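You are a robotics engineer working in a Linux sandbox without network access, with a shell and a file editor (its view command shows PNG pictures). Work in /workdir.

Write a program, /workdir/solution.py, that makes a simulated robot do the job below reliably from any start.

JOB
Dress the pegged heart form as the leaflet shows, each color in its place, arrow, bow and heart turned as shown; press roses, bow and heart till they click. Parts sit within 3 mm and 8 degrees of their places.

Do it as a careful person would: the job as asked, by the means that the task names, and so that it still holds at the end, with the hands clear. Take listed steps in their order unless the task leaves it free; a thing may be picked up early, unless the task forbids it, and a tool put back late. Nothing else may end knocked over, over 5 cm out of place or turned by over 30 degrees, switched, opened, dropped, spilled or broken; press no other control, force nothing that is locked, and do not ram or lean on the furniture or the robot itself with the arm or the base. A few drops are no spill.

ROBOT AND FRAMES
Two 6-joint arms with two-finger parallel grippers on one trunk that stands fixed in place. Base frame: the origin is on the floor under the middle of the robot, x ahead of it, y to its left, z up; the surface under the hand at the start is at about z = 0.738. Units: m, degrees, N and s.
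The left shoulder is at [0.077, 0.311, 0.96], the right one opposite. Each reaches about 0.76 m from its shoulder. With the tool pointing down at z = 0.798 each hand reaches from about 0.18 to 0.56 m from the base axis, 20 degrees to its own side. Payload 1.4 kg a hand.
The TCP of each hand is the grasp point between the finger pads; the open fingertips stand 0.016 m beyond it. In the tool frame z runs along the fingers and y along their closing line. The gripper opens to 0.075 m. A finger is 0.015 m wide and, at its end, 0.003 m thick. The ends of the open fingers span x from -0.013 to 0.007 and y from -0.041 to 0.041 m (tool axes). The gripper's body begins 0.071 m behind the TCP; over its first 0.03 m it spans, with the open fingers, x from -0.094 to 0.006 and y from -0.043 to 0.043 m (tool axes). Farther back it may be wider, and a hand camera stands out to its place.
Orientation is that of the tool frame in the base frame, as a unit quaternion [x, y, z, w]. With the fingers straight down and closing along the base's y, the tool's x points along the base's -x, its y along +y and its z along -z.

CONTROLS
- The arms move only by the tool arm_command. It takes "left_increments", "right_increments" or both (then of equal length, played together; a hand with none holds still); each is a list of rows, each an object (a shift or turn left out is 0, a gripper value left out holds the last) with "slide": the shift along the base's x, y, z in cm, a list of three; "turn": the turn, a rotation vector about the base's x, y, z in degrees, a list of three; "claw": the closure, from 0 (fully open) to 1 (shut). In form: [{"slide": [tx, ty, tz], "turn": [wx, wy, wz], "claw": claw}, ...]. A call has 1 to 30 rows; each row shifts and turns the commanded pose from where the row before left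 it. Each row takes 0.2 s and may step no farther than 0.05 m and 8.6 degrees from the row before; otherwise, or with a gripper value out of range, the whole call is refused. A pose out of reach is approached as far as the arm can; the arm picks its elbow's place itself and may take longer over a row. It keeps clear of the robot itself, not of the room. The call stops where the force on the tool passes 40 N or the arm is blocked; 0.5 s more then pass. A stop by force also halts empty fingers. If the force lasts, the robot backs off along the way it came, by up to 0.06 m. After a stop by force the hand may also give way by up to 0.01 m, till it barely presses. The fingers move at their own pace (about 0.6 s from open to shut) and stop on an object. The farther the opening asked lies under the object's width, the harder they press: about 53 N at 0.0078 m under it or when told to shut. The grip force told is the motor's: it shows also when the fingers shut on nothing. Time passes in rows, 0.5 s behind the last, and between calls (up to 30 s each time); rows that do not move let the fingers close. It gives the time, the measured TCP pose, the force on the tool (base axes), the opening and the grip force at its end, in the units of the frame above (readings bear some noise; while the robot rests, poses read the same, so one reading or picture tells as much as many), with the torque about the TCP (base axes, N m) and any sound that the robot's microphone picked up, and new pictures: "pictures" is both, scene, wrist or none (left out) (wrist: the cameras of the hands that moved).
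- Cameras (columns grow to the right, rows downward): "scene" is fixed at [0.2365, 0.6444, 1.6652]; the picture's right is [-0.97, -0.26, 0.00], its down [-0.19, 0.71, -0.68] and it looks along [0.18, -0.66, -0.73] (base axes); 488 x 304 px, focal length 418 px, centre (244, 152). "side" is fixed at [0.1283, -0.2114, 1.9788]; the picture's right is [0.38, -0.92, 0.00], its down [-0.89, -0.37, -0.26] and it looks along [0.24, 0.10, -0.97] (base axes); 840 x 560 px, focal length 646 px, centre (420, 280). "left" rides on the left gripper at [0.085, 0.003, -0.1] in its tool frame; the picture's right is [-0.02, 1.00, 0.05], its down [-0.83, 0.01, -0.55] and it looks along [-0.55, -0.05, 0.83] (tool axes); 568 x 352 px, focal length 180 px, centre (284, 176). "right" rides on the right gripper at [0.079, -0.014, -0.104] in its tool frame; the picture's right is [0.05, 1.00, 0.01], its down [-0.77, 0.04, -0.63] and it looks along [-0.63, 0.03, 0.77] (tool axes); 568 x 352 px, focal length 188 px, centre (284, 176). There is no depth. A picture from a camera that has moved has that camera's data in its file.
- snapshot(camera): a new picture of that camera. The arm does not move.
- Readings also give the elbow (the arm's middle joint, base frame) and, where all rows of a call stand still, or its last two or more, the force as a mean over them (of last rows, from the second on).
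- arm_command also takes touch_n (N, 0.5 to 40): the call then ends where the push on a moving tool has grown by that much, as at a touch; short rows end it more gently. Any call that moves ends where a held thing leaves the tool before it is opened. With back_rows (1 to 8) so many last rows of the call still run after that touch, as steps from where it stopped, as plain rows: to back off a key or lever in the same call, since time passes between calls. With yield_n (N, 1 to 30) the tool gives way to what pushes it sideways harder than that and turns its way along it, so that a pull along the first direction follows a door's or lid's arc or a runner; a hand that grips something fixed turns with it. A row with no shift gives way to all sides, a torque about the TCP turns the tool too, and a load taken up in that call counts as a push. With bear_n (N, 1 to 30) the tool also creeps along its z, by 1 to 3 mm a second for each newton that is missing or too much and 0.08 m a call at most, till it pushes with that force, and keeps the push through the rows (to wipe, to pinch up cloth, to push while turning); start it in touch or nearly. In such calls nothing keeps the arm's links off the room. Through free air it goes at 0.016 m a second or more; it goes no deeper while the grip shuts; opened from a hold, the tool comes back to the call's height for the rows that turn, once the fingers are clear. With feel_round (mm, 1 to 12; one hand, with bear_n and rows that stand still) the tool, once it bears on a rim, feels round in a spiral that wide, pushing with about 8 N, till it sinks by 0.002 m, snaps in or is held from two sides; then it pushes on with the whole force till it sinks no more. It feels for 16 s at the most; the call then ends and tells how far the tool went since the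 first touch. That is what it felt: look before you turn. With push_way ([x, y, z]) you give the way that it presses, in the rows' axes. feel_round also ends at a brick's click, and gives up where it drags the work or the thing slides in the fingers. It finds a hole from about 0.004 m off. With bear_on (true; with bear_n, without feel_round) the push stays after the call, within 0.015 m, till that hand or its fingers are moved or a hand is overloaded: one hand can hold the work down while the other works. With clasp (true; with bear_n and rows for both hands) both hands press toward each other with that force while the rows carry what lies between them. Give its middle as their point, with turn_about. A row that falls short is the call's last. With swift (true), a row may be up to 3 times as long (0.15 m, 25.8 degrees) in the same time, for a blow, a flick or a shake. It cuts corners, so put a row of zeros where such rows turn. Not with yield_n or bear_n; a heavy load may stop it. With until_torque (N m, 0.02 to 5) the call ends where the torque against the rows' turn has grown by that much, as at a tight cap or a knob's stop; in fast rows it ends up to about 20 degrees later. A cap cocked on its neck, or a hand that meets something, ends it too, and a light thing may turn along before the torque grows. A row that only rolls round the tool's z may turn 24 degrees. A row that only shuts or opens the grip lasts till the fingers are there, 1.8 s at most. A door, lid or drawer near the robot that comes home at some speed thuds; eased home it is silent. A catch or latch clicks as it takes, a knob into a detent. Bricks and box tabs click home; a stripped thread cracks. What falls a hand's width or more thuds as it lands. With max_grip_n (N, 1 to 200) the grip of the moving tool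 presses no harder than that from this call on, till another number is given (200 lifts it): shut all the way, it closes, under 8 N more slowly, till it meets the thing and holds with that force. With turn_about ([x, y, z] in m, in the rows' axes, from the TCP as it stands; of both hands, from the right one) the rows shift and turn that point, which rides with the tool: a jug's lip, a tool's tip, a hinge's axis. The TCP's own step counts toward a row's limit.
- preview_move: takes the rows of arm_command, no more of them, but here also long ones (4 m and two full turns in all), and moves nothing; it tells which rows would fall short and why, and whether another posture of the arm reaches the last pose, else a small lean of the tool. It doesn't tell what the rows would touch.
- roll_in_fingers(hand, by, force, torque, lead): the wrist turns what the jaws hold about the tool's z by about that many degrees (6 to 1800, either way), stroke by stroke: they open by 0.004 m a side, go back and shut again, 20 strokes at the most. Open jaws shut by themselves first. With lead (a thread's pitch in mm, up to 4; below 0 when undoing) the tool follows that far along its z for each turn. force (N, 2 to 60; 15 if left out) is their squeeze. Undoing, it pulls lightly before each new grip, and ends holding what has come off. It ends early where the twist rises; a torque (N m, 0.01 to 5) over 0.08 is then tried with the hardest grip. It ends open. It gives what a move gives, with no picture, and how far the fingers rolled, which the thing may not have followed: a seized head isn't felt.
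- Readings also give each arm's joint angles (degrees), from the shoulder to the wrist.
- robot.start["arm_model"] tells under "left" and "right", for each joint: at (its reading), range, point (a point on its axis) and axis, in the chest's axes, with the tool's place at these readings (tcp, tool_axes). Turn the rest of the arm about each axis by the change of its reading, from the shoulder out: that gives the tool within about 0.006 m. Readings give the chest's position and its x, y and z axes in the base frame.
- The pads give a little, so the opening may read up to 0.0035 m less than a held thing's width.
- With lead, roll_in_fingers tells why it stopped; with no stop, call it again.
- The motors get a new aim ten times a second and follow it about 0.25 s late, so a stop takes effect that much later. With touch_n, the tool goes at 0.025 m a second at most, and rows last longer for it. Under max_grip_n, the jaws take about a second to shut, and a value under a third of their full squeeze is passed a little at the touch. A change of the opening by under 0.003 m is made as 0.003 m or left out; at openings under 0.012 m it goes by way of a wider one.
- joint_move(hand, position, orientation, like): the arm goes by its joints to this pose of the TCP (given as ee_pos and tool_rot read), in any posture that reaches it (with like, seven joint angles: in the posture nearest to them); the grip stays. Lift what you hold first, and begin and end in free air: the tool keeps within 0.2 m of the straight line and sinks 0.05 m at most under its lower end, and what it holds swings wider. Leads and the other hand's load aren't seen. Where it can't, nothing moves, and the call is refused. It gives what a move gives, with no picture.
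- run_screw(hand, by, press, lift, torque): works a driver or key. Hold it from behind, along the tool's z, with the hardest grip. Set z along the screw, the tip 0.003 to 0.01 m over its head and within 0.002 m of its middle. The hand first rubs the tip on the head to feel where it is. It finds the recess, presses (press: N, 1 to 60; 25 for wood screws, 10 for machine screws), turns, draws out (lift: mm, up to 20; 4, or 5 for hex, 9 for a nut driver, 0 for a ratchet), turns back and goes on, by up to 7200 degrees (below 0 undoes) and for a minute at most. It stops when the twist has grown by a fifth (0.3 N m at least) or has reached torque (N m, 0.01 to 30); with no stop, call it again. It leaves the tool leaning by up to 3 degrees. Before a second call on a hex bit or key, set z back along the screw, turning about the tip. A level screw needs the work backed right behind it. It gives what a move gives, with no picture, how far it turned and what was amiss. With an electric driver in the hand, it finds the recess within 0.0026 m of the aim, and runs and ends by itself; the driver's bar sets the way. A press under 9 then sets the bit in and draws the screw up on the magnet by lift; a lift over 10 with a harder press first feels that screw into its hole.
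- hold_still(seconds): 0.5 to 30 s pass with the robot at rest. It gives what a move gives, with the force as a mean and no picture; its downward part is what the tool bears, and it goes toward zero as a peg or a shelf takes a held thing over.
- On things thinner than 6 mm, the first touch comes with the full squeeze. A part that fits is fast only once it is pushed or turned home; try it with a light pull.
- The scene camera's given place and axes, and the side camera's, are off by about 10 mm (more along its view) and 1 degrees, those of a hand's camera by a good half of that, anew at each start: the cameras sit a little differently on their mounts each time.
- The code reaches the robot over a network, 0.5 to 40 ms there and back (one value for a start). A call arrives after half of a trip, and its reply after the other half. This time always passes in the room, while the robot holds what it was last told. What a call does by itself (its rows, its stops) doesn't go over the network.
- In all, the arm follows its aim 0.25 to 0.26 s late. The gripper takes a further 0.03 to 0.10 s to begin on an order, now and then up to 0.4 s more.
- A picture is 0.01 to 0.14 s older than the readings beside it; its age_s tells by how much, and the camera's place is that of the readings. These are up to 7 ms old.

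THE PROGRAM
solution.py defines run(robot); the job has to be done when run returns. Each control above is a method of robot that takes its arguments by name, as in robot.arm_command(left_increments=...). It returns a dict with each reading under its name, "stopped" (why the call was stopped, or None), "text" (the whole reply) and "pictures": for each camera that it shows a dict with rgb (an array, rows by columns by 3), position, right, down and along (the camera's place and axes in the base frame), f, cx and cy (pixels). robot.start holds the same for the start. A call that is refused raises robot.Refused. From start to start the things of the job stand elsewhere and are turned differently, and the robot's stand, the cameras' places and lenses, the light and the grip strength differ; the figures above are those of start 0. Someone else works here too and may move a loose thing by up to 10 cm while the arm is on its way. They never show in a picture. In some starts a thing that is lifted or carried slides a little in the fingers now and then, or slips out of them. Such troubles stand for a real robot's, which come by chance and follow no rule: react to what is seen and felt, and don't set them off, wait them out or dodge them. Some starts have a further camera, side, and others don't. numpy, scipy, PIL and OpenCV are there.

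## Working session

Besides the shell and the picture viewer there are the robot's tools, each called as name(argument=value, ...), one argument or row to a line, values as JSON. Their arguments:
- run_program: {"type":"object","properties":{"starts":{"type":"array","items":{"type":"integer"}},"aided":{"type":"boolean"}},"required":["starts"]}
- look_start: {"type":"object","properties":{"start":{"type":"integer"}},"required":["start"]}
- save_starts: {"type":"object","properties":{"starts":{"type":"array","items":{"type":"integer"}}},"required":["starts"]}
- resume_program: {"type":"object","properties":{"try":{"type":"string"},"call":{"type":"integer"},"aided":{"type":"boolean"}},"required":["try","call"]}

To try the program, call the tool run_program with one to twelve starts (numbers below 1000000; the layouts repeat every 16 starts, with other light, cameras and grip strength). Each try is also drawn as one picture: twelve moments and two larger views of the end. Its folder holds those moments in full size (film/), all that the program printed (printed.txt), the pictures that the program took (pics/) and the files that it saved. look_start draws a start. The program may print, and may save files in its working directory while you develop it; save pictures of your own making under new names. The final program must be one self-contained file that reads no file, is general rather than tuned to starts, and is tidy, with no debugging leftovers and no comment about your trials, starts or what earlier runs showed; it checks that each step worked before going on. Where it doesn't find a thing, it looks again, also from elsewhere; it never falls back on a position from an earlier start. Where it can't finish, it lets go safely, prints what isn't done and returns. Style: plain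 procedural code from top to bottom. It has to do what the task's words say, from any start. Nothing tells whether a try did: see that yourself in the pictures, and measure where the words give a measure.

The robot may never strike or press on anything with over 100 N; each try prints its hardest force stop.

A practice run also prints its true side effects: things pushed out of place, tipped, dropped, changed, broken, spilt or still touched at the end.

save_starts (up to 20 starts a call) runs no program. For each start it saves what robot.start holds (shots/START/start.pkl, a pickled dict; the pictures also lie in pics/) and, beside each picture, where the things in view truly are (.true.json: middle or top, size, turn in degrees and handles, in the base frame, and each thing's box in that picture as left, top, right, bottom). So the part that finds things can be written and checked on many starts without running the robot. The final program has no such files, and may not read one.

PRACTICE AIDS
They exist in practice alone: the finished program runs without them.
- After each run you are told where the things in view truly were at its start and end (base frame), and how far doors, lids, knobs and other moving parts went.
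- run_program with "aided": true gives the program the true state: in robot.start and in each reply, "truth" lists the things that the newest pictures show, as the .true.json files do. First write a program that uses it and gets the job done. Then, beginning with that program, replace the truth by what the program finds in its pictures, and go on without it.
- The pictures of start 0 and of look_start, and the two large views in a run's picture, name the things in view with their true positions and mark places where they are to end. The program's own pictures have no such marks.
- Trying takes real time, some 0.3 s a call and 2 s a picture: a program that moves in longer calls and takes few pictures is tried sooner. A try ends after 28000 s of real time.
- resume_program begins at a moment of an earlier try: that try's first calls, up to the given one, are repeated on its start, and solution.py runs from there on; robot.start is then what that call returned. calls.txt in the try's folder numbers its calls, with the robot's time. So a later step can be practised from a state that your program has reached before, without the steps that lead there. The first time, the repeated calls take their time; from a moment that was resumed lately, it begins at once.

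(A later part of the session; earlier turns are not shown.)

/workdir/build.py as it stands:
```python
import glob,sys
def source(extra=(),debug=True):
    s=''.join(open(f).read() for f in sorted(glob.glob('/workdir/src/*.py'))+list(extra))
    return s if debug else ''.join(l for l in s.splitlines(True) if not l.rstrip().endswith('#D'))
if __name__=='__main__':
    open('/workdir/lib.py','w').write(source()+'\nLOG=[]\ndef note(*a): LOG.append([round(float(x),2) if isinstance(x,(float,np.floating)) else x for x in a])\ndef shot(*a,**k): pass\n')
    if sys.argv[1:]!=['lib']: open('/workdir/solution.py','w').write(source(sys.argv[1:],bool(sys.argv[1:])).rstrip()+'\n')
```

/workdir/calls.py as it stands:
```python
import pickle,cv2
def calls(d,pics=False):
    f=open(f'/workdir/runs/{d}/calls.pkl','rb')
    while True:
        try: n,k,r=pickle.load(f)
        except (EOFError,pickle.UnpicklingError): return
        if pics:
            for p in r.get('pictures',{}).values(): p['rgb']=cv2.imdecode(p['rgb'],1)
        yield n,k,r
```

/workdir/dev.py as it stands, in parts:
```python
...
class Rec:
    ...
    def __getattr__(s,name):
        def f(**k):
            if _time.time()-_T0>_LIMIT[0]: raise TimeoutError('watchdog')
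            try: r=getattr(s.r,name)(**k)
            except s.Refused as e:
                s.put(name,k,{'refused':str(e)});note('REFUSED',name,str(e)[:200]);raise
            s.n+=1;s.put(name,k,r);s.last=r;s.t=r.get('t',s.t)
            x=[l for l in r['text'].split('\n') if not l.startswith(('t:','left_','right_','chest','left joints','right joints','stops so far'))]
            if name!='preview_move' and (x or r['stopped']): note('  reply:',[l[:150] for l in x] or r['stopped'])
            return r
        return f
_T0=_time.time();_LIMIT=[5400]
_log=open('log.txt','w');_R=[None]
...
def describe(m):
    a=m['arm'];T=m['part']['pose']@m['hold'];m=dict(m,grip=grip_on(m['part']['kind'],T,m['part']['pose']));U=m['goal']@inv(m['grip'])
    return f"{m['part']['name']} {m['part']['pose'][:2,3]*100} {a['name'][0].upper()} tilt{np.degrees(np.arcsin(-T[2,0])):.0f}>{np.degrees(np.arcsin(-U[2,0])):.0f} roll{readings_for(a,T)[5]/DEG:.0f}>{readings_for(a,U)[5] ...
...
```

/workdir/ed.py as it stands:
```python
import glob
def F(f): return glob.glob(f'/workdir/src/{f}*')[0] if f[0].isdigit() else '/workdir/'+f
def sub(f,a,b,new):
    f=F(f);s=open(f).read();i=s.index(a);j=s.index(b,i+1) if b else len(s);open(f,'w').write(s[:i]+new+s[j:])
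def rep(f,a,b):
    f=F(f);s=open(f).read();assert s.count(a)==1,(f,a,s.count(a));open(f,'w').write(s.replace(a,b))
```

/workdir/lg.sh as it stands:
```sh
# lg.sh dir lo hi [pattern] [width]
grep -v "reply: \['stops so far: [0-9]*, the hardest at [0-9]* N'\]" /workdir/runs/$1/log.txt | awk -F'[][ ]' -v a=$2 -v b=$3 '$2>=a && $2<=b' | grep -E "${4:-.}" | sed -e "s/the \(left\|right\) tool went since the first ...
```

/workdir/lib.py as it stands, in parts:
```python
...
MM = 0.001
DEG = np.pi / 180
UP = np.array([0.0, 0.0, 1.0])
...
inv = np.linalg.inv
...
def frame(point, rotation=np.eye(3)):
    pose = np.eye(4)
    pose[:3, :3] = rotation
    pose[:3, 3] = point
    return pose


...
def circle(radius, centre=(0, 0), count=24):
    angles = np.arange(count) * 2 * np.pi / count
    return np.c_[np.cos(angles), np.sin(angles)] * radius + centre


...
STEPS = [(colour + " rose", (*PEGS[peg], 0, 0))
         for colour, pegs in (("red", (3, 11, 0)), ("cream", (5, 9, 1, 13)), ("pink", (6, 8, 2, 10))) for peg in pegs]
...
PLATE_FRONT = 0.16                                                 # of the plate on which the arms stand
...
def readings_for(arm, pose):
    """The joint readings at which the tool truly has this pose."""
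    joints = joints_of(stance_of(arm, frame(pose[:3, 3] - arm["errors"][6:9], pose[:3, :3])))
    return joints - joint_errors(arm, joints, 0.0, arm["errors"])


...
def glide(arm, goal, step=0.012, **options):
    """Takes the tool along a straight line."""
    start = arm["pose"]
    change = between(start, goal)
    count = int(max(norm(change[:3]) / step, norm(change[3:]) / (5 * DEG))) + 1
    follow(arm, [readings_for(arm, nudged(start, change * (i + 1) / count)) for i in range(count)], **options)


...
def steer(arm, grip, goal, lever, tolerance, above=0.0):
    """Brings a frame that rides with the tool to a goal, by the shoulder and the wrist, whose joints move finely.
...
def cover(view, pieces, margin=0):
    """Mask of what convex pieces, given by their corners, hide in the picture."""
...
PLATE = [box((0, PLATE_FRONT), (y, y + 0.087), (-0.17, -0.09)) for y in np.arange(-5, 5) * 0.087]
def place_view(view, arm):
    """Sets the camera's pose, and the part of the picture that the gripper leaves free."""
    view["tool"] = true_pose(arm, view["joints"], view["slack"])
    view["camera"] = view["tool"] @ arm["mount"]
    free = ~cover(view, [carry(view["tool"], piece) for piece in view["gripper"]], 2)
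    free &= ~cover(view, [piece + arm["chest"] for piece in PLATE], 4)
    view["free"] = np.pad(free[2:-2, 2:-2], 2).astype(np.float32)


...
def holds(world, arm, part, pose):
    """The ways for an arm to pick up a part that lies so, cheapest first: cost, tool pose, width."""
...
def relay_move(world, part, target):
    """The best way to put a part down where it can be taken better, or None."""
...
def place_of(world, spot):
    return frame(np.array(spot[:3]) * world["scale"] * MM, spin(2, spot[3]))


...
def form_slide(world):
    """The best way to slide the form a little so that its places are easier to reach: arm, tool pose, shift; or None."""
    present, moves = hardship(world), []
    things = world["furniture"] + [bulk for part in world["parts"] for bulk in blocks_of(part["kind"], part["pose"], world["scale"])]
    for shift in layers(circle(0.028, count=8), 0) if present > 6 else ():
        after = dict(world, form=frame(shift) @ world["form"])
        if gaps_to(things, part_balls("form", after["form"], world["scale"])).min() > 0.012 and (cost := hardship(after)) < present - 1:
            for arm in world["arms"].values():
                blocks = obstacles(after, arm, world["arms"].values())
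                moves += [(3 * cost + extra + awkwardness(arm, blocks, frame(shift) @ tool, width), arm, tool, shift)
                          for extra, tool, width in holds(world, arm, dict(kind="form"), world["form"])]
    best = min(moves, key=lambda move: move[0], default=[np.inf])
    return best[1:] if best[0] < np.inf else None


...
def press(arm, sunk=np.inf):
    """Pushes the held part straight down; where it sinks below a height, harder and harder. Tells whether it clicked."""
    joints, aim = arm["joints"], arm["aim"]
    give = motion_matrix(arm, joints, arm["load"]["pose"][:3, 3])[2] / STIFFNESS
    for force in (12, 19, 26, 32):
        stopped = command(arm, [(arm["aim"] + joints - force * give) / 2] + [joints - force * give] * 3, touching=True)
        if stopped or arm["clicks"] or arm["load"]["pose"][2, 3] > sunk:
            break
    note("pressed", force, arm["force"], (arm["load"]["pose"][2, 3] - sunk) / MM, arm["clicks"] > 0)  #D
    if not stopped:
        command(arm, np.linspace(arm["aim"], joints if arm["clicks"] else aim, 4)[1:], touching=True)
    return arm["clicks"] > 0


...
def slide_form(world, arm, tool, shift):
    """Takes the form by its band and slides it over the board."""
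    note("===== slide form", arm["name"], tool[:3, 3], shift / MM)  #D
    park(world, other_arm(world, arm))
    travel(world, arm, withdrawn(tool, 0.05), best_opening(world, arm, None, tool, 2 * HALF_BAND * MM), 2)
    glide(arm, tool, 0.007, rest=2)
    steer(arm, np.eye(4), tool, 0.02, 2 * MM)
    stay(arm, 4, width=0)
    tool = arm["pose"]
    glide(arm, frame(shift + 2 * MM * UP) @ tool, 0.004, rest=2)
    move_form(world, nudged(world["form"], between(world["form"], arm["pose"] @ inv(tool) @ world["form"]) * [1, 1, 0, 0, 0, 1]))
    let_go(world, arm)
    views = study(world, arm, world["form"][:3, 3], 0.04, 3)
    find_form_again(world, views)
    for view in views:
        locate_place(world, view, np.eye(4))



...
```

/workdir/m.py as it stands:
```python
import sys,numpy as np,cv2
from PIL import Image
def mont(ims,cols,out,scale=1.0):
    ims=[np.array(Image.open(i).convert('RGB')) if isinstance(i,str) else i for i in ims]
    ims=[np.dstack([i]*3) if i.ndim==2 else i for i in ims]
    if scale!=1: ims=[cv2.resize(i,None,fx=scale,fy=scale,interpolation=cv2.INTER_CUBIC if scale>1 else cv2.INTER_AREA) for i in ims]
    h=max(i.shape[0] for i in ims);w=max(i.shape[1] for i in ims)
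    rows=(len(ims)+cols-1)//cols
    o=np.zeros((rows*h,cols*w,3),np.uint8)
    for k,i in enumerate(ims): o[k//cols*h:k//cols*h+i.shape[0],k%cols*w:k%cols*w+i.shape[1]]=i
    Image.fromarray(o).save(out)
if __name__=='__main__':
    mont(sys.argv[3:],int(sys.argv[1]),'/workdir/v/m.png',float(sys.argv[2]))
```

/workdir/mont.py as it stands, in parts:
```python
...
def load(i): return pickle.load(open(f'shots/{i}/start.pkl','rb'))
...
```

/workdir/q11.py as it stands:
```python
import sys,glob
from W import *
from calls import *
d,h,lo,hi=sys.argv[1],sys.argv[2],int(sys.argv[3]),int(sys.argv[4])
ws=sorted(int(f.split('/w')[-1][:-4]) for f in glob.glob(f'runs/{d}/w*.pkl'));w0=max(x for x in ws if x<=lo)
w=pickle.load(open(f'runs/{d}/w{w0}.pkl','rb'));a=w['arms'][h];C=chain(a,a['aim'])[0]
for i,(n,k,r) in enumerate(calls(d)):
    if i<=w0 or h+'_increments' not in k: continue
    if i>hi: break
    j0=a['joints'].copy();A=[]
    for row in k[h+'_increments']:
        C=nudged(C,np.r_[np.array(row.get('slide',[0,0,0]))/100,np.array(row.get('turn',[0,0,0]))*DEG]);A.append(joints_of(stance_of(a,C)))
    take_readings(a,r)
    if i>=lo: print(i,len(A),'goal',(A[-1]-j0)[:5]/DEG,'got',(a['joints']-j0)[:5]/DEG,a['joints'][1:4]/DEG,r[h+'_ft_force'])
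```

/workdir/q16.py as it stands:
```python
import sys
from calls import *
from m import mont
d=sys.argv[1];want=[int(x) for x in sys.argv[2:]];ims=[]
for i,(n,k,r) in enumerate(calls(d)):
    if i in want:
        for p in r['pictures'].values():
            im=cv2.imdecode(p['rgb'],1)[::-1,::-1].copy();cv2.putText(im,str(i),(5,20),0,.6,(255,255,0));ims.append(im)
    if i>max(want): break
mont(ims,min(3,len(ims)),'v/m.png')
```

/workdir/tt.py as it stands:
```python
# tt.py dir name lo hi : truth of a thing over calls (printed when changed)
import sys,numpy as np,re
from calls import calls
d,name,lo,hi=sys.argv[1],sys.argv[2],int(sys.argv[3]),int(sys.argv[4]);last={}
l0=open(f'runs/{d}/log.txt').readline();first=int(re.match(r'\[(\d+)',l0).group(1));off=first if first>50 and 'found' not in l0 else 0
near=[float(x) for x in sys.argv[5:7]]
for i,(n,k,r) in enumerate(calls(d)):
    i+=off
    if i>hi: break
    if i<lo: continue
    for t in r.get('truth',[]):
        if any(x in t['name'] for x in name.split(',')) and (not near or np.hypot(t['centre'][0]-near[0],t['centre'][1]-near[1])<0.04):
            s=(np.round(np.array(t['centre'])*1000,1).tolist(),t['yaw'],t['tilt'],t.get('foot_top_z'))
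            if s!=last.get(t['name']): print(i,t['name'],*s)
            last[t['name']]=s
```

run_program(
  starts=[13,6],
  aided=true,
)

```text
start 13: the program ran to its end; ended at 3239 s after 1511 calls; force stops 0; side effects: none; picture: runs/025_start13/film.png
truly, at the start (base frame, m): pegged heart form middle [0.301, -0.311, 0.759], turned -119.0 degrees; cupid arrow middle [0.231, -0.739, 0.746], turned -11.0 degrees; pop-on rose middle [0.402, 0.019, 0.763], turned -25.0 degrees; pop-on rose middle [0.455, -0.153, 0.763], turned -161.0 degrees; pop-on rose middle [0.359, 0.121, 0.755], turned 106.0 degrees; pop-on rose middle [0.279, 0.038, 0.763], turned 102.0 degrees; pop-on rose middle [0.523, 0.091, 0.755], turned -87.0 degrees; pop-on rose middle [0.354, -0.13, 0.763], turned 33.0 degrees; pop-on rose middle [0.381, -0.075, 0.763], turned -85.0 degrees; pop-on rose middle [0.289, -0.095, 0.763], turned -118.0 degrees; pop-on rose middle [0.463, -0.07, 0.763], turned 53.0 degrees; pop-on rose middle [0.296, -0.025, 0.763], turned 3.0 degrees; pop-on rose middle [0.229, -0.045, 0.763], turned 2.0 degrees; ribbon bow middle [0.327, -0.554, 0.753], turned -121.0 degrees; pop-on heart middle [0.139, -0.563, 0.752], turned 116.0 degrees; wreath project board middle [0.303, -0.326, 0.74], turned -101.0 degrees
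truly, at the end (base frame, m): pegged heart form middle [0.314, -0.311, 0.759], turned -122.0 degrees; cupid arrow middle [0.231, -0.739, 0.746], turned -11.0 degrees; pop-on rose middle [0.255, -0.409, 0.782], turned -146.0 degrees; pop-on rose middle [0.375, -0.214, 0.782], turned 153.0 degrees; pop-on rose middle [0.536, 0.114, 0.755], turned -121.0 degrees; pop-on rose middle [0.279, 0.038, 0.763], turned 102.0 degrees; pop-on rose middle [0.508, 0.09, 0.755], turned -101.0 degrees; pop-on rose middle [0.354, -0.13, 0.763], turned 33.0 degrees; pop-on rose middle [0.381, -0.075, 0.763], turned -85.0 degrees; pop-on rose middle [0.289, -0.095, 0.763], turned -118.0 degrees; pop-on rose middle [0.463, -0.07, 0.763], turned 53.0 degrees; pop-on rose middle [0.296, -0.025, 0.763], turned 3.0 degrees; pop-on rose middle [0.229, -0.045, 0.763], turned 2.0 degrees; ribbon bow middle [0.327, -0.554, 0.753], turned -121.0 degrees; pop-on heart middle [0.139, -0.563, 0.752], turned 116.0 degrees; wreath project board middle [0.303, -0.326, 0.74], turned -101.0 degrees
Trying again: the red rose sits askew in the fingers
Trying again: the red rose sits askew in the fingers
Trying again: the red rose sits askew in the fingers
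Trying again: the red rose sits askew in the fingers
Trying again: the red rose sits askew in the fingers
Trying again: the red rose sits askew in the fingers
Trying again: the red rose sits askew in the fingers
Trying again: no way to take the red rose
Trying again: the red rose sits askew in the fingers
Trying again: no way to take the red rose
Trying again: the red rose sits askew in the fingers
Trying again: the red rose sits askew in the fingers
Trying again: the red rose sits askew in the fingers
Trying again: the red rose sits askew in the fingers
Trying again: no way to take the red rose
Trying again: the red rose sits askew in the fingers
Trying again: the red rose sits askew in the fingers
Trying again: the red rose sits askew in the fingers
Not done: red rose, cream rose, cream rose, cream rose, cream rose, pink rose, pink rose, pink rose, pink rose, arrow, bow, heart

start 6: the program ran to its end; ended at 904 s after 433 calls; force stops 0; side effects: none; picture: runs/025_start6/film.png
truly, at the start (base frame, m): pegged heart form middle [0.503, -0.092, 0.757], turned -75.0 degrees; cupid arrow middle [0.619, -0.456, 0.752], turned 53.0 degrees; pop-on rose middle [0.467, 0.15, 0.761], turned -2.0 degrees; pop-on rose middle [0.522, 0.286, 0.761], turned -122.0 degrees; pop-on rose middle [0.504, 0.335, 0.753], turned 4.0 degrees; pop-on rose middle [0.62, 0.196, 0.753], turned 35.0 degrees; pop-on rose middle [0.377, 0.213, 0.761], turned 85.0 degrees; pop-on rose middle [0.545, 0.193, 0.761], turned -83.0 degrees; pop-on rose middle [0.279, 0.147, 0.761], turned 130.0 degrees; pop-on rose middle [0.448, 0.236, 0.761], turned -73.0 degrees; pop-on rose middle [0.549, 0.131, 0.761], turned -121.0 degrees; pop-on rose middle [0.427,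 0.099, 0.761], turned 108.0 degrees; pop-on rose middle [0.252, 0.262, 0.753], turned -66.0 degrees; ribbon bow middle [0.608, -0.3, 0.75], turned -97.0 degrees; pop-on heart middle [0.406, -0.295, 0.749], turned -1.0 degrees; wreath project board middle [0.49, -0.103, 0.737], turned -77.0 degrees
truly, at the end (base frame, m): pegged heart form middle [0.483, -0.092, 0.757], turned -76.0 degrees; cupid arrow middle [0.496, -0.117, 0.773], turned -52.0 degrees; pop-on rose middle [0.514, -0.215, 0.782], turned -46.0 degrees; pop-on rose middle [0.454, 0.031, 0.782], turned -91.0 degrees; pop-on rose middle [0.358, -0.122, 0.782], turned -61.0 degrees; pop-on rose middle [0.564, 0.041, 0.782], turned 17.0 degrees; pop-on rose middle [0.39, -0.071, 0.782], turned -18.0 degrees; pop-on rose middle [0.41, -0.154, 0.782], turned -66.0 degrees; pop-on rose middle [0.616, -0.174, 0.782], turned 71.0 degrees; pop-on rose middle [0.508, 0.057, 0.782], turned -56.0 degrees; pop-on rose middle [0.595, -0.01, 0.782], turned -151.0 degrees; pop-on rose middle [0.461, -0.185, 0.782], turned 20.0 degrees; pop-on rose middle [0.621, -0.115, 0.782], turned -95.0 degrees; ribbon bow middle [0.571, -0.072, 0.771], turned -76.0 degrees; pop-on heart middle [0.501, -0.119, 0.783], turned -53.0 degrees
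The form is dressed.
```

```bash
cd /workdir; ./lg.sh 025_start13 0 520 '=====|MISHAP|GONE|set down' 130; ./lg.sh 025_start13 88 110 'form|steer|reply' 130; python3 tt.py 025_start13 form 88 160
```

```text
[90 163] ===== slide form right [ 0.33 -0.22 0.76] [28. 0. 0.]
[106 228] ===== red rose [ 45.37 -15.67] R tilt15>15 roll-4>-43 =2.3
[108 235] GONE ['red rose']
[116 252] ===== red rose [40.26 1.81] R tilt15>15 roll3>-43 =2.4
[135 289] ===== red rose [ 42.93 -11.99] R tilt20>20 roll19>-14 =1.2
[164 345] ===== relay red rose [36.08 12.01] L tilt48>-48 roll46>34 =6.4 [32.77 17.05] 84.0
[175 387] set down [-4.02 1.1 1.27 0.66 0.74 -0.42] [-0.9 0.5 0.4]
[185 411] ===== relay red rose [32.85 17.63] L tilt-5>57 roll-99>-4 =6.8 [58.88 10.28] 0.0
[197 449] set down [-3.43 0.31 -2.95 0.54 0.81 -0.19] [ 0.1 0.1 -1. ]
[207 470] ===== red rose [58.32 10.55] L tilt45>45 roll0>-48 =4.3
[216 491] MISHAP the red rose sits askew in the fingers
[222 504] set down [-2.97 1.35 1.18 0.43 0.7 -0.31] [-0.6 0.8 0.1]
[278 598] ===== red rose [58.31 10.73] L tilt45>45 roll-0>-66 =6.0
[289 630] MISHAP the red rose sits askew in the fingers
[294 642] set down [-3.79 -0.2 0.75 0.23 0.73 -0.3 ] [-1.1 0.5 0. ]
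[350 736] ===== red rose [57.94 10.83] L tilt45>45 roll13>-48 =7.5
[361 773] MISHAP the red rose sits askew in the fingers
[367 787] set down [-3.86 -0.3 1.44 0.16 0.7 -0.34] [ 0.2 -0.1 0.7]
[421 879] ===== red rose [57.72 10.64] L tilt45>45 roll13>-66 =9.2
[432 919] MISHAP the red rose sits askew in the fingers
[437 932] set down [-6.11 1.96 3.63 0.53 1.35 -0.38] [-0.4 -1.1 0.4]
[499 1048] ===== red rose [56.6 11. ] L tilt48>48 roll27>-47 =11.0
[510 1079] MISHAP the red rose sits askew in the fingers
[516 1093] set down [-2.87 0.55 2.32 0.26 0.77 -0.25] [ 0.5 0.4 -1.5]
[90 163] ===== slide form right [ 0.33 -0.22 0.76] [28. 0. 0.]
[96 208] steered 1 [0. 0.62 0. 0.43 0.36 0.03]
[106 228] form again 0.6685 [-3.97 1.61 0. 0. 0. -1.5 ]
[106 228] form [-3.07 0.66 -0.55 -0.11 0.31 -1.55] 0.9831
[106 228] form [ 1.1 -0.12 0.45 0.13 0.03 -0.04] 0.9744
[106 228] form [-0.66 0.4 0.09 0.07 0.23 0.06] 0.9774
88 pegged heart form [301.0, -311.0, 759.0] -119.0 0 [0.745, 0.773]
97 pegged heart form [301.0, -312.0, 759.0] -120.0 0 [0.745, 0.773]
98 pegged heart form [314.0, -311.0, 759.0] -122.0 0 [0.745, 0.773]
```

```bash
cd /workdir && cat > sm.py <<'X'
import sys,re
# per-move summary
for d in sys.argv[1:]:
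    out=[];cur=None
    for l in open(f'/workdir/runs/{d}/log.txt'):
        m=re.match(r'\[(\d+) (\d+)\] (.*)',l)
        if not m: continue
        n,t,x=m.groups()
        if x.startswith('====='):
            w=x.split();out.append(f"\n{n}:"*0+f" |{n} "+(w[1][0] if w[1] not in('relay','slide') else w[1]+' '+w[2][0])+('' if w[1]=='slide' else re.search(r' ([LR]) ',x).group(1)+x[x.rindex('='):])+' ')
        elif x.startswith('dab'): out.append('.')
        elif x.startswith('pressed'): out.append('p'+x.split()[1]+('!' if x.endswith('True') else ''))
        elif x.startswith('felt'): out.append('F'+('!' if x.endswith('1') else ''))
        elif x.startswith('GONE'): out.append('GONE')
        elif x.startswith('drawn'): out.append('D')
        elif x.startswith('MISHAP'): out.append(' <'+x[7:50]+'>')
        elif x.startswith('mounted arrow 1'): out.append('m'+x.split('[')[1].split(']')[0])
        elif 'out of reach' in x: out.append('o')
        elif 'stopped in row' in x and 'force' in x: out.append('S')
    print(d,re.sub(r'\.{6,}',lambda m:f'.x{len(m.group())}',''.join(out))[:1500])
X
python3 sm.py 025_start6 025_start13
```

```text
025_start6  |90 slide f  |105 rR=1.4 .p19! |124 rL=1.0 ..p12! |149 rL=0.7 ...p12! |168 cR=1.0 .p12! |189 cL=1.0 ..p19! |213 cL=1.3 .p12! |229 cL=1.1  |246 pR=3.4 ..p19! |269 pL=1.9 .p12! |293 pR=1.2 ..p19! |319 pL=0.8 ...p12! |344 aR=9.5 Fm1.13 |366 bR=20.0 ...p32! |396 hR=0.9 .p12....p12!
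025_start13  |90 slide f  |106 rR=2.3 GONE |116 rR=2.4 ..p19! |135 rR=1.2 .p19! |164 relay rL=6.4 [32.77 17.05] 84.0  |185 relay rL=6.8 [58.88 10.28] 0.0  |207 rL=4.3  <the red rose sits askew in the fingers> |278 rL=6.0  <the red rose sits askew in the fingers> |350 rL=7.5  <the red rose sits askew in the fingers> |421 rL=9.2  <the red rose sits askew in the fingers> |499 rL=11.0  <the red rose sits askew in the fingers> |580 rL=12.7  <the red rose sits askew in the fingers> |650 rL=14.2  <the red rose sits askew in the fingers> <no way to take the red rose> |794 rL=16.2  <the red rose sits askew in the fingers> <no way to take the red rose> |936 rL=17.7  <the red rose sits askew in the fingers> |1018 rL=19.4  <the red rose sits askew in the fingers> |1099 rL=19.6  <the red rose sits askew in the fingers> |1179 rL=22.6  <the red rose sits askew in the fingers> <no way to take the red rose> |1320 rL=23.8 GONE |1331 rL=23.8  <the red rose sits askew in the fingers> |1411 rL=25.5  <the red rose sits askew in the fingers> |1490 rL=27.0  <the red rose sits askew in the fingers>
```

```bash
cd /workdir && ./lg.sh 025_start13 207 290 'sight|grip|reply' 150; ./lg.sh 025_start6 366 430 'grip|dab|press|reply' 150; rm -f v/m.png; python3 q16.py 025_start13 216 289 222; python3 q11.py 025_start13 right 96 99
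```

```text
[209 476] sight [-5.75 2.53 -1.26] 1.1293 [ 0.07 -0.01 -4.3 -0.29] 0.6701
[210 478] sight [ 0.86 -0.71 1.26] 1.1256 [ 1.04 -0.87 1.07 0.96] 0.5876
[211 480] sight [ 0.15 0.72 -0.57] 1.1408 [-1.39 1.14 0.11 1.81] 0.598
[212 481] grip [0.16 0.37 0.33] 1.2092 [ 1.55 0.29 0.2 -0. -0.14 -0. ] 0.5875 slide 1.0249 0.0409 true tilt 1 yaw -116.0 mine 0.0
[216 491] grip [0. 0. 0.] -1.0 [ 0.15 -0.07 -0.31 -0. -0.01 -0. ] 0.8095 slide 0.3132 0.0409 true tilt 2 yaw 137.0 mine 1.0
[220 501] grip [0.11 0.25 0.22] 1.2433 [ 0.12 0.02 0.11 0. -0.1 -0. ] 0.6076 slide 0.1857 0.0409 true tilt 1 yaw -116.0 mine 0.9
[224 508] sight [-5.98 3.04 -1.2 ] 1.246 [-4.35 2.31 -1.19 0.2 ] 0.6923
[282 614] sight [-6.08 6.57 -1.45] 1.2495 [-2.87 5.01 -2.95 0.47] 0.7019
[283 616] sight [-0.93 -2.84 0.12] 1.1312 [-0.14 -3.74 0.15 -0.5 ] 0.6392
[284 618] sight [-0.18 0.04 -0.9 ] 1.1192 [-0.81 0.23 -0.34 0.49] 0.5941
[285 620] grip [-0.04 0.74 -0.37] 1.2175 [ 0.11 1.04 -0.01 -0. -0.11 0. ] 0.5949 slide 1.3105 0.0409 true tilt 0 yaw -117.0 mine 0.0
[289 630] grip [0. 0. 0.] -1.0 [0. 0. 0. 0. 0. 0.] 0.0 slide 0.0 0.0409 true tilt 2 yaw 123.0 mine 1.4
[374 797] grip [-0.33 2.12 -0.09] 0.6243 [ 0.07 0.43 -0.34 0. 0.05 -5.41] 0.6415 slide 3.751 0.0209 true tilt 0 yaw -102.0 mine 0.2
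[377 803] grip [-0.74 -0.33 -1.27] 0.7478 [-2. -0.18 -1.18 -0. -1.09 -0.37] 0.4444 slide 3.5547 0.0209 true tilt 1 yaw -76.0 mine 0.6
[378 805] grip [ 0.22 -0.49 0.2 ] 0.6852 [-1.55 -0.79 1.33 0. -1.06 -0.54] 0.4591 slide 1.612 0.0208 true tilt 6 yaw -76.0 mine 6.1
[387 819] dab [-0.04 -0.8 ] [ 0.32 -0.32 0.1 ] 0.2
[388 821] dab [-0.08 -1.6 ] [ 0.76 -0.19 0.95] 0.9
[389 823] dab [-0.28 -1.59] [-0.28 -0.53 -7.34] 0.9
[393 828] reply: ['heard: snap']
[393 828] pressed 32 [ 1.5 0.8 26.1] -22.8885 True
[403 848] grip [-0.86 1.1 -0.38] 0.8796 [ 0.43 1.51 -2.25 -0. 0.46 -1.42] 0.9726 slide 2.3905 0.047 true tilt 0 yaw -2.0 mine 0.1
[406 854] grip [-0.18 -0.02 -0.09] 0.9508 [-1.59 0.12 1.38 -0. 0.26 0.8 ] 0.9863 slide 0.6823 0.047 true tilt 0 yaw -53.0 mine 0.4
[407 856] grip [0. 0. 0.] 0.9576 [-2. 0.13 1.81 -0. -0.14 -0.02] 0.9863 slide 0.847 0.047 true tilt 0 yaw -53.0 mine 0.5
[411 862] dab [-0.71 0.37] [-1.56 -0.28 -3.22] 3.7
[412 864] pressed 12 [-0.4 0.6 9.6] 1.558 False
[414 867] dab [-0.26 0.36] [-1.7 0.08 -3.43] 3.7
[415 869] dab [-0.08 0.27] [-0.6 0.52 -3.39] 4.7
[416 871] dab [ 0.35 -0.19] [ 2.78 1.89 -3.48] 4.1
[417 873] dab [ 0.35 -0.19] [ -0.85 -0.94 -10.71] 2.6
[418 875] reply: ['heard: snap']
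[418 875] pressed 12 [-1.2 -1.8 9.5] -5.1833 True
96 4 goal [-0.09 -0.45 -0.2  -0.67  0.3 ] got [-0.02  0.01  0.   -0.89 -0.02] [ 22.28  42.31 -76.08] [0.4, 0.7, -0.1]
97 4 goal [-0.07 -0.46 -0.2   0.22  0.32] got [ 0.09 -0.01 -0.04 -0.14  0.12] [ 22.27  42.28 -76.21] [1.2, -0.8, 0.9]
98 11 goal [-1.78  3.58 -7.15  3.62  0.62] got [-1.52  4.12 -6.69  4.91  0.57] [ 26.39  35.59 -71.3 ] [0.5, -0.5, 2.4]
99 3 goal [-0.26 -0.54 -0.46 -1.29  0.05] got [ 0.04 -0.01 -0.01 -1.01  0.02] [ 26.38  35.58 -72.31] [0.1, 0.4, -0.6]
```

View /workdir/v/m.png

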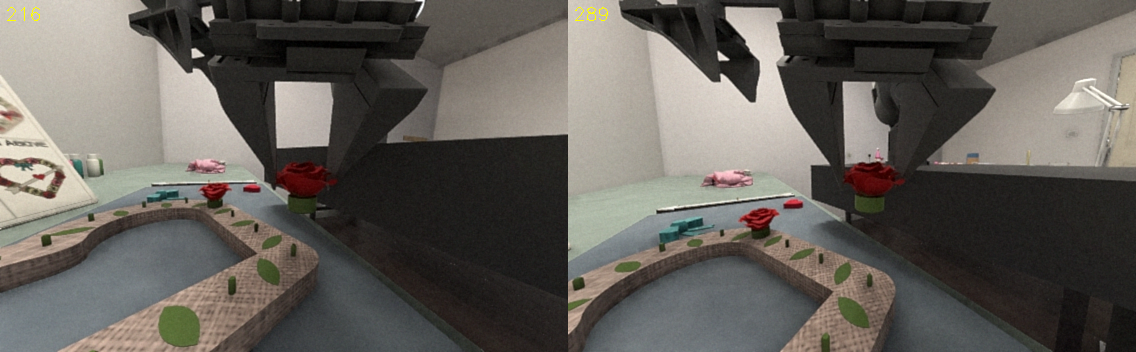

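```bash
cd /workdir && python3 - <<'X'
from ed import *
rep('30','''    free &= ~cover(view, [piece + arm["chest"] for piece in PLATE], 4)
''','''    if view["camera"][0, 3] < PLATE_FRONT + 0.01 or view["tool"][2, 3] > arm["chest"][2] - 0.1:
        free &= ~cover(view, [piece + arm["chest"] for piece in PLATE], 4)
''')
rep('30','that the gripper leaves free','that the gripper and the robot\'s plate leave free')
rep('70','''    tool = arm["pose"]
    glide(arm, frame(shift + 2 * MM * UP) @ tool, 0.004, rest=2)
''','''    tool, goal = arm["pose"], frame(shift + 2 * MM * UP) @ arm["pose"]
    glide(arm, goal, 0.004, rest=2)
    steer(arm, np.eye(4), goal, 0.1, 2.5 * MM)
''')
rep('60','circle(0.028, count=8)','circle(0.03, count=8)')
rep('70','(12, 19, 26, 32)','(12, 19, 26, 32, 38)')
X
./lg.sh 025_start6 340 400 '=====' 150; cat > q49.py <<'X'
from W import *
w=pickle.load(open('runs/025_start6/w366.pkl','rb'));p=[p for p in w['parts'] if p['kind']=='bow'][0];Q=w['form']@place_of(w,STEPS[12][1])
m=relay_move(w,p,Q);print(describe(m))
for a in w['arms'].values():
  for c,T,wd in holds(w,a,p,p['pose'])[:6]: print(describe(dict(arm=a,part=p,hold=inv(p['pose'])@T,goal=p['pose'],cost=c,width=wd)),readings_for(a,T)/DEG)
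X
python3 build.py lib; python3 q49.py
```

```text
[344 680] ===== arrow [ 62.14 -45.85] R tilt22>20 roll71>-86 w17 x-48 bank-9 =9.5
[366 770] ===== bow [ 62.3 -29.68] R tilt40>40 roll66>62 w22 x0 bank0 =20.0
[396 834] ===== heart [ 40.18 -29.92] R tilt10>10 roll12>-58 w47 x-7 bank0 =0.9
bow [ 62.3  -29.68] R tilt30>30 roll49>-13 w21 x26 bank0 =20.6
bow [ 62.3  -29.68] R tilt30>30 roll49>49 w21 x26 bank0 =4.6 [ -6.68  68.72 -42.74 -42.49  25.62  48.97]
bow [ 62.3  -29.68] R tilt35>35 roll49>49 w21 x26 bank0 =4.7 [ -8.    65.58 -35.05 -49.7   30.07  48.85]
bow [ 62.3  -29.68] R tilt40>40 roll48>48 w21 x26 bank0 =5.0 [ -9.31  63.34 -28.77 -56.47  34.56  48.46]
bow [ 62.3  -29.68] R tilt45>45 roll48>48 w21 x26 bank0 =5.6 [-10.6   61.79 -23.42 -63.13  39.08  47.71]
bow [ 62.3  -29.68] R tilt45>45 roll67>67 w22 x0 bank0 =5.6 [ -8.7   74.71 -51.01 -35.94  44.08  66.65]
bow [ 62.3  -29.68] R tilt25>25 roll49>49 w21 x26 bank0 =5.7 [ -5.37  73.4  -53.12 -34.1   21.24  48.84]
```

```bash
cd /workdir && sed -i 's/_LIMIT=\[5400\]/_LIMIT=[9000]/' dev.py && python3 - <<'X'
from ed import *
rep('dev.py',"if _time.time()-_T0>_LIMIT[0]:","if _time.time()-_T0>_LIMIT[0] or s.n>1000:")
X
python3 build.py dev.py
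```

```text
(no output)
```

run_program(
  starts=[13,1,3,10],
  aided=true,
)

```text
start 13: the program ran to its end; ended at 1211 s after 544 calls; force stops 0; side effects: none; picture: runs/026_start13/film.png
truly, at the start (base frame, m): pegged heart form middle [0.301, -0.311, 0.759], turned -119.0 degrees; cupid arrow middle [0.231, -0.739, 0.746], turned -11.0 degrees; pop-on rose middle [0.402, 0.019, 0.763], turned -25.0 degrees; pop-on rose middle [0.455, -0.153, 0.763], turned -161.0 degrees; pop-on rose middle [0.359, 0.121, 0.755], turned 106.0 degrees; pop-on rose middle [0.279, 0.038, 0.763], turned 102.0 degrees; pop-on rose middle [0.523, 0.091, 0.755], turned -87.0 degrees; pop-on rose middle [0.354, -0.13, 0.763], turned 33.0 degrees; pop-on rose middle [0.381, -0.075, 0.763], turned -85.0 degrees; pop-on rose middle [0.289, -0.095, 0.763], turned -118.0 degrees; pop-on rose middle [0.463, -0.07, 0.763], turned 53.0 degrees; pop-on rose middle [0.296, -0.025, 0.763], turned 3.0 degrees; pop-on rose middle [0.229, -0.045, 0.763], turned 2.0 degrees; ribbon bow middle [0.327, -0.554, 0.753], turned -121.0 degrees; pop-on heart middle [0.139, -0.563, 0.752], turned 116.0 degrees; wreath project board middle [0.303, -0.326, 0.74], turned -101.0 degrees
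truly, at the end (base frame, m): pegged heart form middle [0.322, -0.309, 0.759], turned -122.0 degrees; cupid arrow middle [0.314, -0.333, 0.774], turned -98.0 degrees; pop-on rose middle [0.384, -0.212, 0.782], turned -70.0 degrees; pop-on rose middle [0.262, -0.406, 0.782], turned 109.0 degrees; pop-on rose middle [0.224, -0.247, 0.782], turned 141.0 degrees; pop-on rose middle [0.459, -0.278, 0.782], turned -35.0 degrees; pop-on rose middle [0.277, -0.235, 0.782], turned -12.0 degrees; pop-on rose middle [0.236, -0.3, 0.782], turned -42.0 degrees; pop-on rose middle [0.353, -0.445, 0.782], turned -132.0 degrees; pop-on rose middle [0.248, -0.353, 0.782], turned 94.0 degrees; pop-on rose middle [0.394, -0.411, 0.782], turned 52.0 degrees; pop-on rose middle [0.446, -0.329, 0.782], turned 17.0 degrees; pop-on rose middle [0.434, -0.231, 0.782], turned -164.0 degrees; ribbon bow middle [0.389, -0.356, 0.772], turned -122.0 degrees; pop-on heart middle [0.316, -0.337, 0.782], turned -100.0 degrees; wreath project board middle [0.303, -0.326, 0.74], turned -101.0 degrees
The form is dressed.

start 1: the program ran to its end; ended at 1178 s after 574 calls; force stops 0; side effects: none; picture: runs/026_start1/film.png
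truly, at the start (base frame, m): pegged heart form middle [0.487, -0.19, 0.764], turned -89.0 degrees; cupid arrow middle [0.484, -0.525, 0.759], turned 24.0 degrees; pop-on rose middle [0.54, 0.106, 0.768], turned 79.0 degrees; pop-on rose middle [0.567, 0.2, 0.768], turned -23.0 degrees; pop-on rose middle [0.474, 0.254, 0.76], turned 114.0 degrees; pop-on rose middle [0.366, 0.217, 0.768], turned -170.0 degrees; pop-on rose middle [0.344, -0.011, 0.768], turned 157.0 degrees; pop-on rose middle [0.624, 0.034, 0.768], turned -152.0 degrees; pop-on rose middle [0.441, 0.05, 0.768], turned 91.0 degrees; pop-on rose middle [0.626, 0.114, 0.768], turned -23.0 degrees; pop-on rose middle [0.663, 0.201, 0.76], turned 107.0 degrees; pop-on rose middle [0.499, 0.171, 0.768], turned 129.0 degrees; pop-on rose middle [0.426, 0.129, 0.768], turned 155.0 degrees; ribbon bow middle [0.558, -0.409, 0.757], turned -108.0 degrees; pop-on heart middle [0.362, -0.411, 0.756], turned -115.0 degrees; wreath project board middle [0.484, -0.179, 0.744], turned -88.0 degrees
truly, at the end (base frame, m): pegged heart form middle [0.485, -0.19, 0.764], turned -89.0 degrees; cupid arrow middle [0.492, -0.217, 0.78], turned -65.0 degrees; pop-on rose middle [0.487, -0.315, 0.789], turned 19.0 degrees; pop-on rose middle [0.484, -0.065, 0.789], turned -41.0 degrees; pop-on rose middle [0.358, -0.192, 0.789], turned 65.0 degrees; pop-on rose middle [0.4, -0.233, 0.789], turned 101.0 degrees; pop-on rose middle [0.594, -0.297, 0.789], turned 128.0 degrees; pop-on rose middle [0.399, -0.149, 0.789], turned 133.0 degrees; pop-on rose middle [0.592, -0.08, 0.789], turned 63.0 degrees; pop-on rose middle [0.541, -0.052, 0.789], turned -13.0 degrees; pop-on rose middle [0.443, -0.275, 0.789],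 turned 48.0 degrees; pop-on rose middle [0.61, -0.135, 0.789], turned 143.0 degrees; pop-on rose middle [0.612, -0.242, 0.789], turned 156.0 degrees; ribbon bow middle [0.573, -0.19, 0.778], turned -90.0 degrees; pop-on heart middle [0.496, -0.22, 0.79], turned -66.0 degrees
Trying again: the pink rose sits askew in the fingers
The form is dressed.

start 3: the program ran to its end; ended at 1111 s after 531 calls; force stops 0; side effects: none; picture: runs/026_start3/film.png
truly, at the start (base frame, m): pegged heart form middle [0.357, -0.09, 0.764], turned -89.0 degrees; cupid arrow middle [0.283, -0.518, 0.758], turned -34.0 degrees; pop-on rose middle [0.542, 0.273, 0.759], turned -34.0 degrees; pop-on rose middle [0.296, 0.097, 0.768], turned -109.0 degrees; pop-on rose middle [0.296, 0.262, 0.768], turned 160.0 degrees; pop-on rose middle [0.448, 0.167, 0.768], turned -53.0 degrees; pop-on rose middle [0.591, 0.115, 0.759], turned 24.0 degrees; pop-on rose middle [0.465, 0.242, 0.768], turned -117.0 degrees; pop-on rose middle [0.252, 0.171, 0.768], turned -140.0 degrees; pop-on rose middle [0.529, 0.168, 0.768], turned -142.0 degrees; pop-on rose middle [0.387, 0.153, 0.768], turned -63.0 degrees; pop-on rose middle [0.403, 0.36, 0.759], turned 5.0 degrees; pop-on rose middle [0.36, 0.102, 0.768], turned -15.0 degrees; ribbon bow middle [0.365, -0.347, 0.757], turned -123.0 degrees; pop-on heart middle [0.217, -0.338, 0.757], turned 79.0 degrees; wreath project board middle [0.35, -0.109, 0.745], turned -103.0 degrees
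truly, at the end (base frame, m): pegged heart form middle [0.356, -0.09, 0.764], turned -89.0 degrees; cupid arrow middle [0.363, -0.115, 0.78], turned -64.0 degrees; pop-on rose middle [0.36, -0.21, 0.788], turned -97.0 degrees; pop-on rose middle [0.354, 0.03, 0.788], turned 148.0 degrees; pop-on rose middle [0.234, -0.093, 0.788], turned -78.0 degrees; pop-on rose middle [0.276, -0.132, 0.788], turned -98.0 degrees; pop-on rose middle [0.274, -0.051, 0.788], turned -84.0 degrees; pop-on rose middle [0.458, 0.017, 0.788], turned -147.0 degrees; pop-on rose middle [0.463, -0.192, 0.788], turned 162.0 degrees; pop-on rose middle [0.477, -0.036, 0.788], turned 175.0 degrees; pop-on rose middle [0.317, -0.172, 0.788], turned -77.0 degrees; pop-on rose middle [0.409, 0.044, 0.788], turned -110.0 degrees; pop-on rose middle [0.479, -0.139, 0.788], turned -16.0 degrees; ribbon bow middle [0.442, -0.087, 0.778], turned -89.0 degrees; pop-on heart middle [0.367, -0.118, 0.789], turned -65.0 degrees
The form is dressed.

start 10: the program ran to its end; ended at 897 s after 447 calls; force stops 0; side effects: none; picture: runs/026_start10/film.png
truly, at the start (base frame, m): pegged heart form middle [0.374, -0.182, 0.758], turned -67.0 degrees; cupid arrow middle [0.349, -0.509, 0.754], turned -173.0 degrees; pop-on rose middle [0.537, 0.092, 0.753], turned 59.0 degrees; pop-on rose middle [0.52, 0.262, 0.753], turned -67.0 degrees; pop-on rose middle [0.342, 0.014, 0.762], turned 65.0 degrees; pop-on rose middle [0.456, 0.166, 0.762], turned -179.0 degrees; pop-on rose middle [0.425, 0.257, 0.753], turned 62.0 degrees; pop-on rose middle [0.301, 0.099, 0.762], turned -49.0 degrees; pop-on rose middle [0.387, 0.1, 0.762], turned -29.0 degrees; pop-on rose middle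 [0.182, -0.031, 0.762], turned -85.0 degrees; pop-on rose middle [0.231, 0.081, 0.762], turned -81.0 degrees; pop-on rose middle [0.285, 0.177, 0.762], turned -100.0 degrees; pop-on rose middle [0.269, 0.002, 0.762], turned 72.0 degrees; ribbon bow middle [0.441, -0.411, 0.752], turned -105.0 degrees; pop-on heart middle [0.326, -0.404, 0.751], turned -98.0 degrees; wreath project board middle [0.355, -0.192, 0.739], turned -85.0 degrees
truly, at the end (base frame, m): pegged heart form middle [0.372, -0.181, 0.758], turned -67.0 degrees; cupid arrow middle [0.388, -0.2, 0.773], turned -43.0 degrees; pop-on rose middle [0.266, -0.226, 0.781], turned 9.0 degrees; pop-on rose middle [0.329, -0.076, 0.781], turned -176.0 degrees; pop-on rose middle [0.417, -0.286, 0.781], turned 4.0 degrees; pop-on rose middle [0.425, -0.052, 0.781], turned 151.0 degrees; pop-on rose middle [0.287, -0.176, 0.781], turned -30.0 degrees; pop-on rose middle [0.502, -0.234, 0.781], turned -64.0 degrees; pop-on rose middle [0.316, -0.246, 0.781], turned -121.0 degrees; pop-on rose middle [0.373, -0.045, 0.781], turned -179.0 degrees; pop-on rose middle [0.367, -0.267, 0.781], turned 100.0 degrees; pop-on rose middle [0.46, -0.092, 0.781], turned 140.0 degrees; pop-on rose middle [0.498, -0.181, 0.781], turned 90.0 degrees; ribbon bow middle [0.447, -0.147, 0.771], turned -68.0 degrees; pop-on heart middle [0.392, -0.202, 0.782], turned -44.0 degrees; wreath project board middle [0.355, -0.192, 0.739], turned -85.0 degrees
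The form is dressed.
```

```bash
cd /workdir; python3 sm.py 026_start13 026_start1 026_start3 026_start10; cp -r src src_v4
```

```text
026_start13  |90 slide f  |108 rR=2.2 ...p19! |129 rR=0.8 .p19! |162 relay rL=6.5 [32.74 17.04] 84.0  |184 relay rL=5.9 [58.56 -1.55] 0.0  |208 rL=3.4 .p12! |231 cR=1.1 ..p19! |253 cR=1.3 .p19! |271 cL=3.3 .p12! |299 relay cL=5.6 [38.38 12.62] 90.0  |319 relay cR=9.9 [40.5   0.73] 6.0  |349 cR=2.7 .p19! |370 pR=1.2 .p19! |387 pR=1.4 .p19! |404 pR=3.3 GONE |414 pR=3.3 ...p19! |441 pR=5.4 ...p19! |466 aR=2.7 Fm2.14 |484 bR=3.7 ....p12! |503 hR=1.6 .x6p32!
026_start1  |90 rR=2.2 .p19! |112 rL=1.2 .p12! |131 rL=1.4 ...p19! |150 cR=0.7 .p19! |172 cR=1.1 .p12! |189 cR=1.9 .p19! |209 cL=3.5 ....p12! |233 pR=1.6 .p19! |255 pR=4.0 .x11p12! |283 relay pL=1.3 [41.81 -2.23] 0.0  |297 pR=0.6 GONE |319 pR=0.6  <the pink rose sits askew in the fingers> |402 relay pL=2.1 [49.72  4.1 ] 0.0  |414 pR=1.4 .p19! |433 relay pL=2.3 [41.44  1.98] 0.0  |456 pR=1.1 .p12! |475 aR=0.7 Fm10.71 |500 aR=0.6 Fm0.57 |524 bR=6.5 D..p12! |544 hR=0.9 .p12!
026_start3  |90 rL=1.5 .x6p12! |115 rR=1.4 .p19! |136 rL=3.5 .oop19! |160 cR=0.8 ..p12! |182 cL=0.6 ....p12! |210 cL=0.6 ..p19! |233 cL=1.5 .x16F...p12! |286 pR=1.0 .p12! |306 pL=0.8 ..p12! |326 pL=0.8 .....p19! |356 relay pL=5.8 [34.26 22.82] 84.0  |377 relay pR=4.1 [ 24.35 -21.42] 0.0  |403 pL=1.9 .p19! |430 aR=1.0 DFm2.69 |455 bR=3.3 .p12! |479 hR=13.4  |479 relay hR=3.0 [ 32.18 -38.15] 0.0  |492 hR=0.8 ..p26!
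026_start10  |90 rR=0.9 ...p12! |112 rL=1.4 ..p19! |135 rL=1.8 .p12! |158 cR=1.0 .p19! |184 cL=0.8 ....p19! |207 cR=1.5 .p19! |231 cL=1.6 ...p12! |253 pR=1.4 ..p12! |276 pR=1.7 .p19! |296 pR=4.8 oo..oop26! |330 relay pL=6.3 [26.11 15.74] 0.0 D |350 pR=1.4 .p12! |377 aR=2.3 Fm1.28 |395 bR=3.7 ..p12! |414 hR=0.8 .p19!
```

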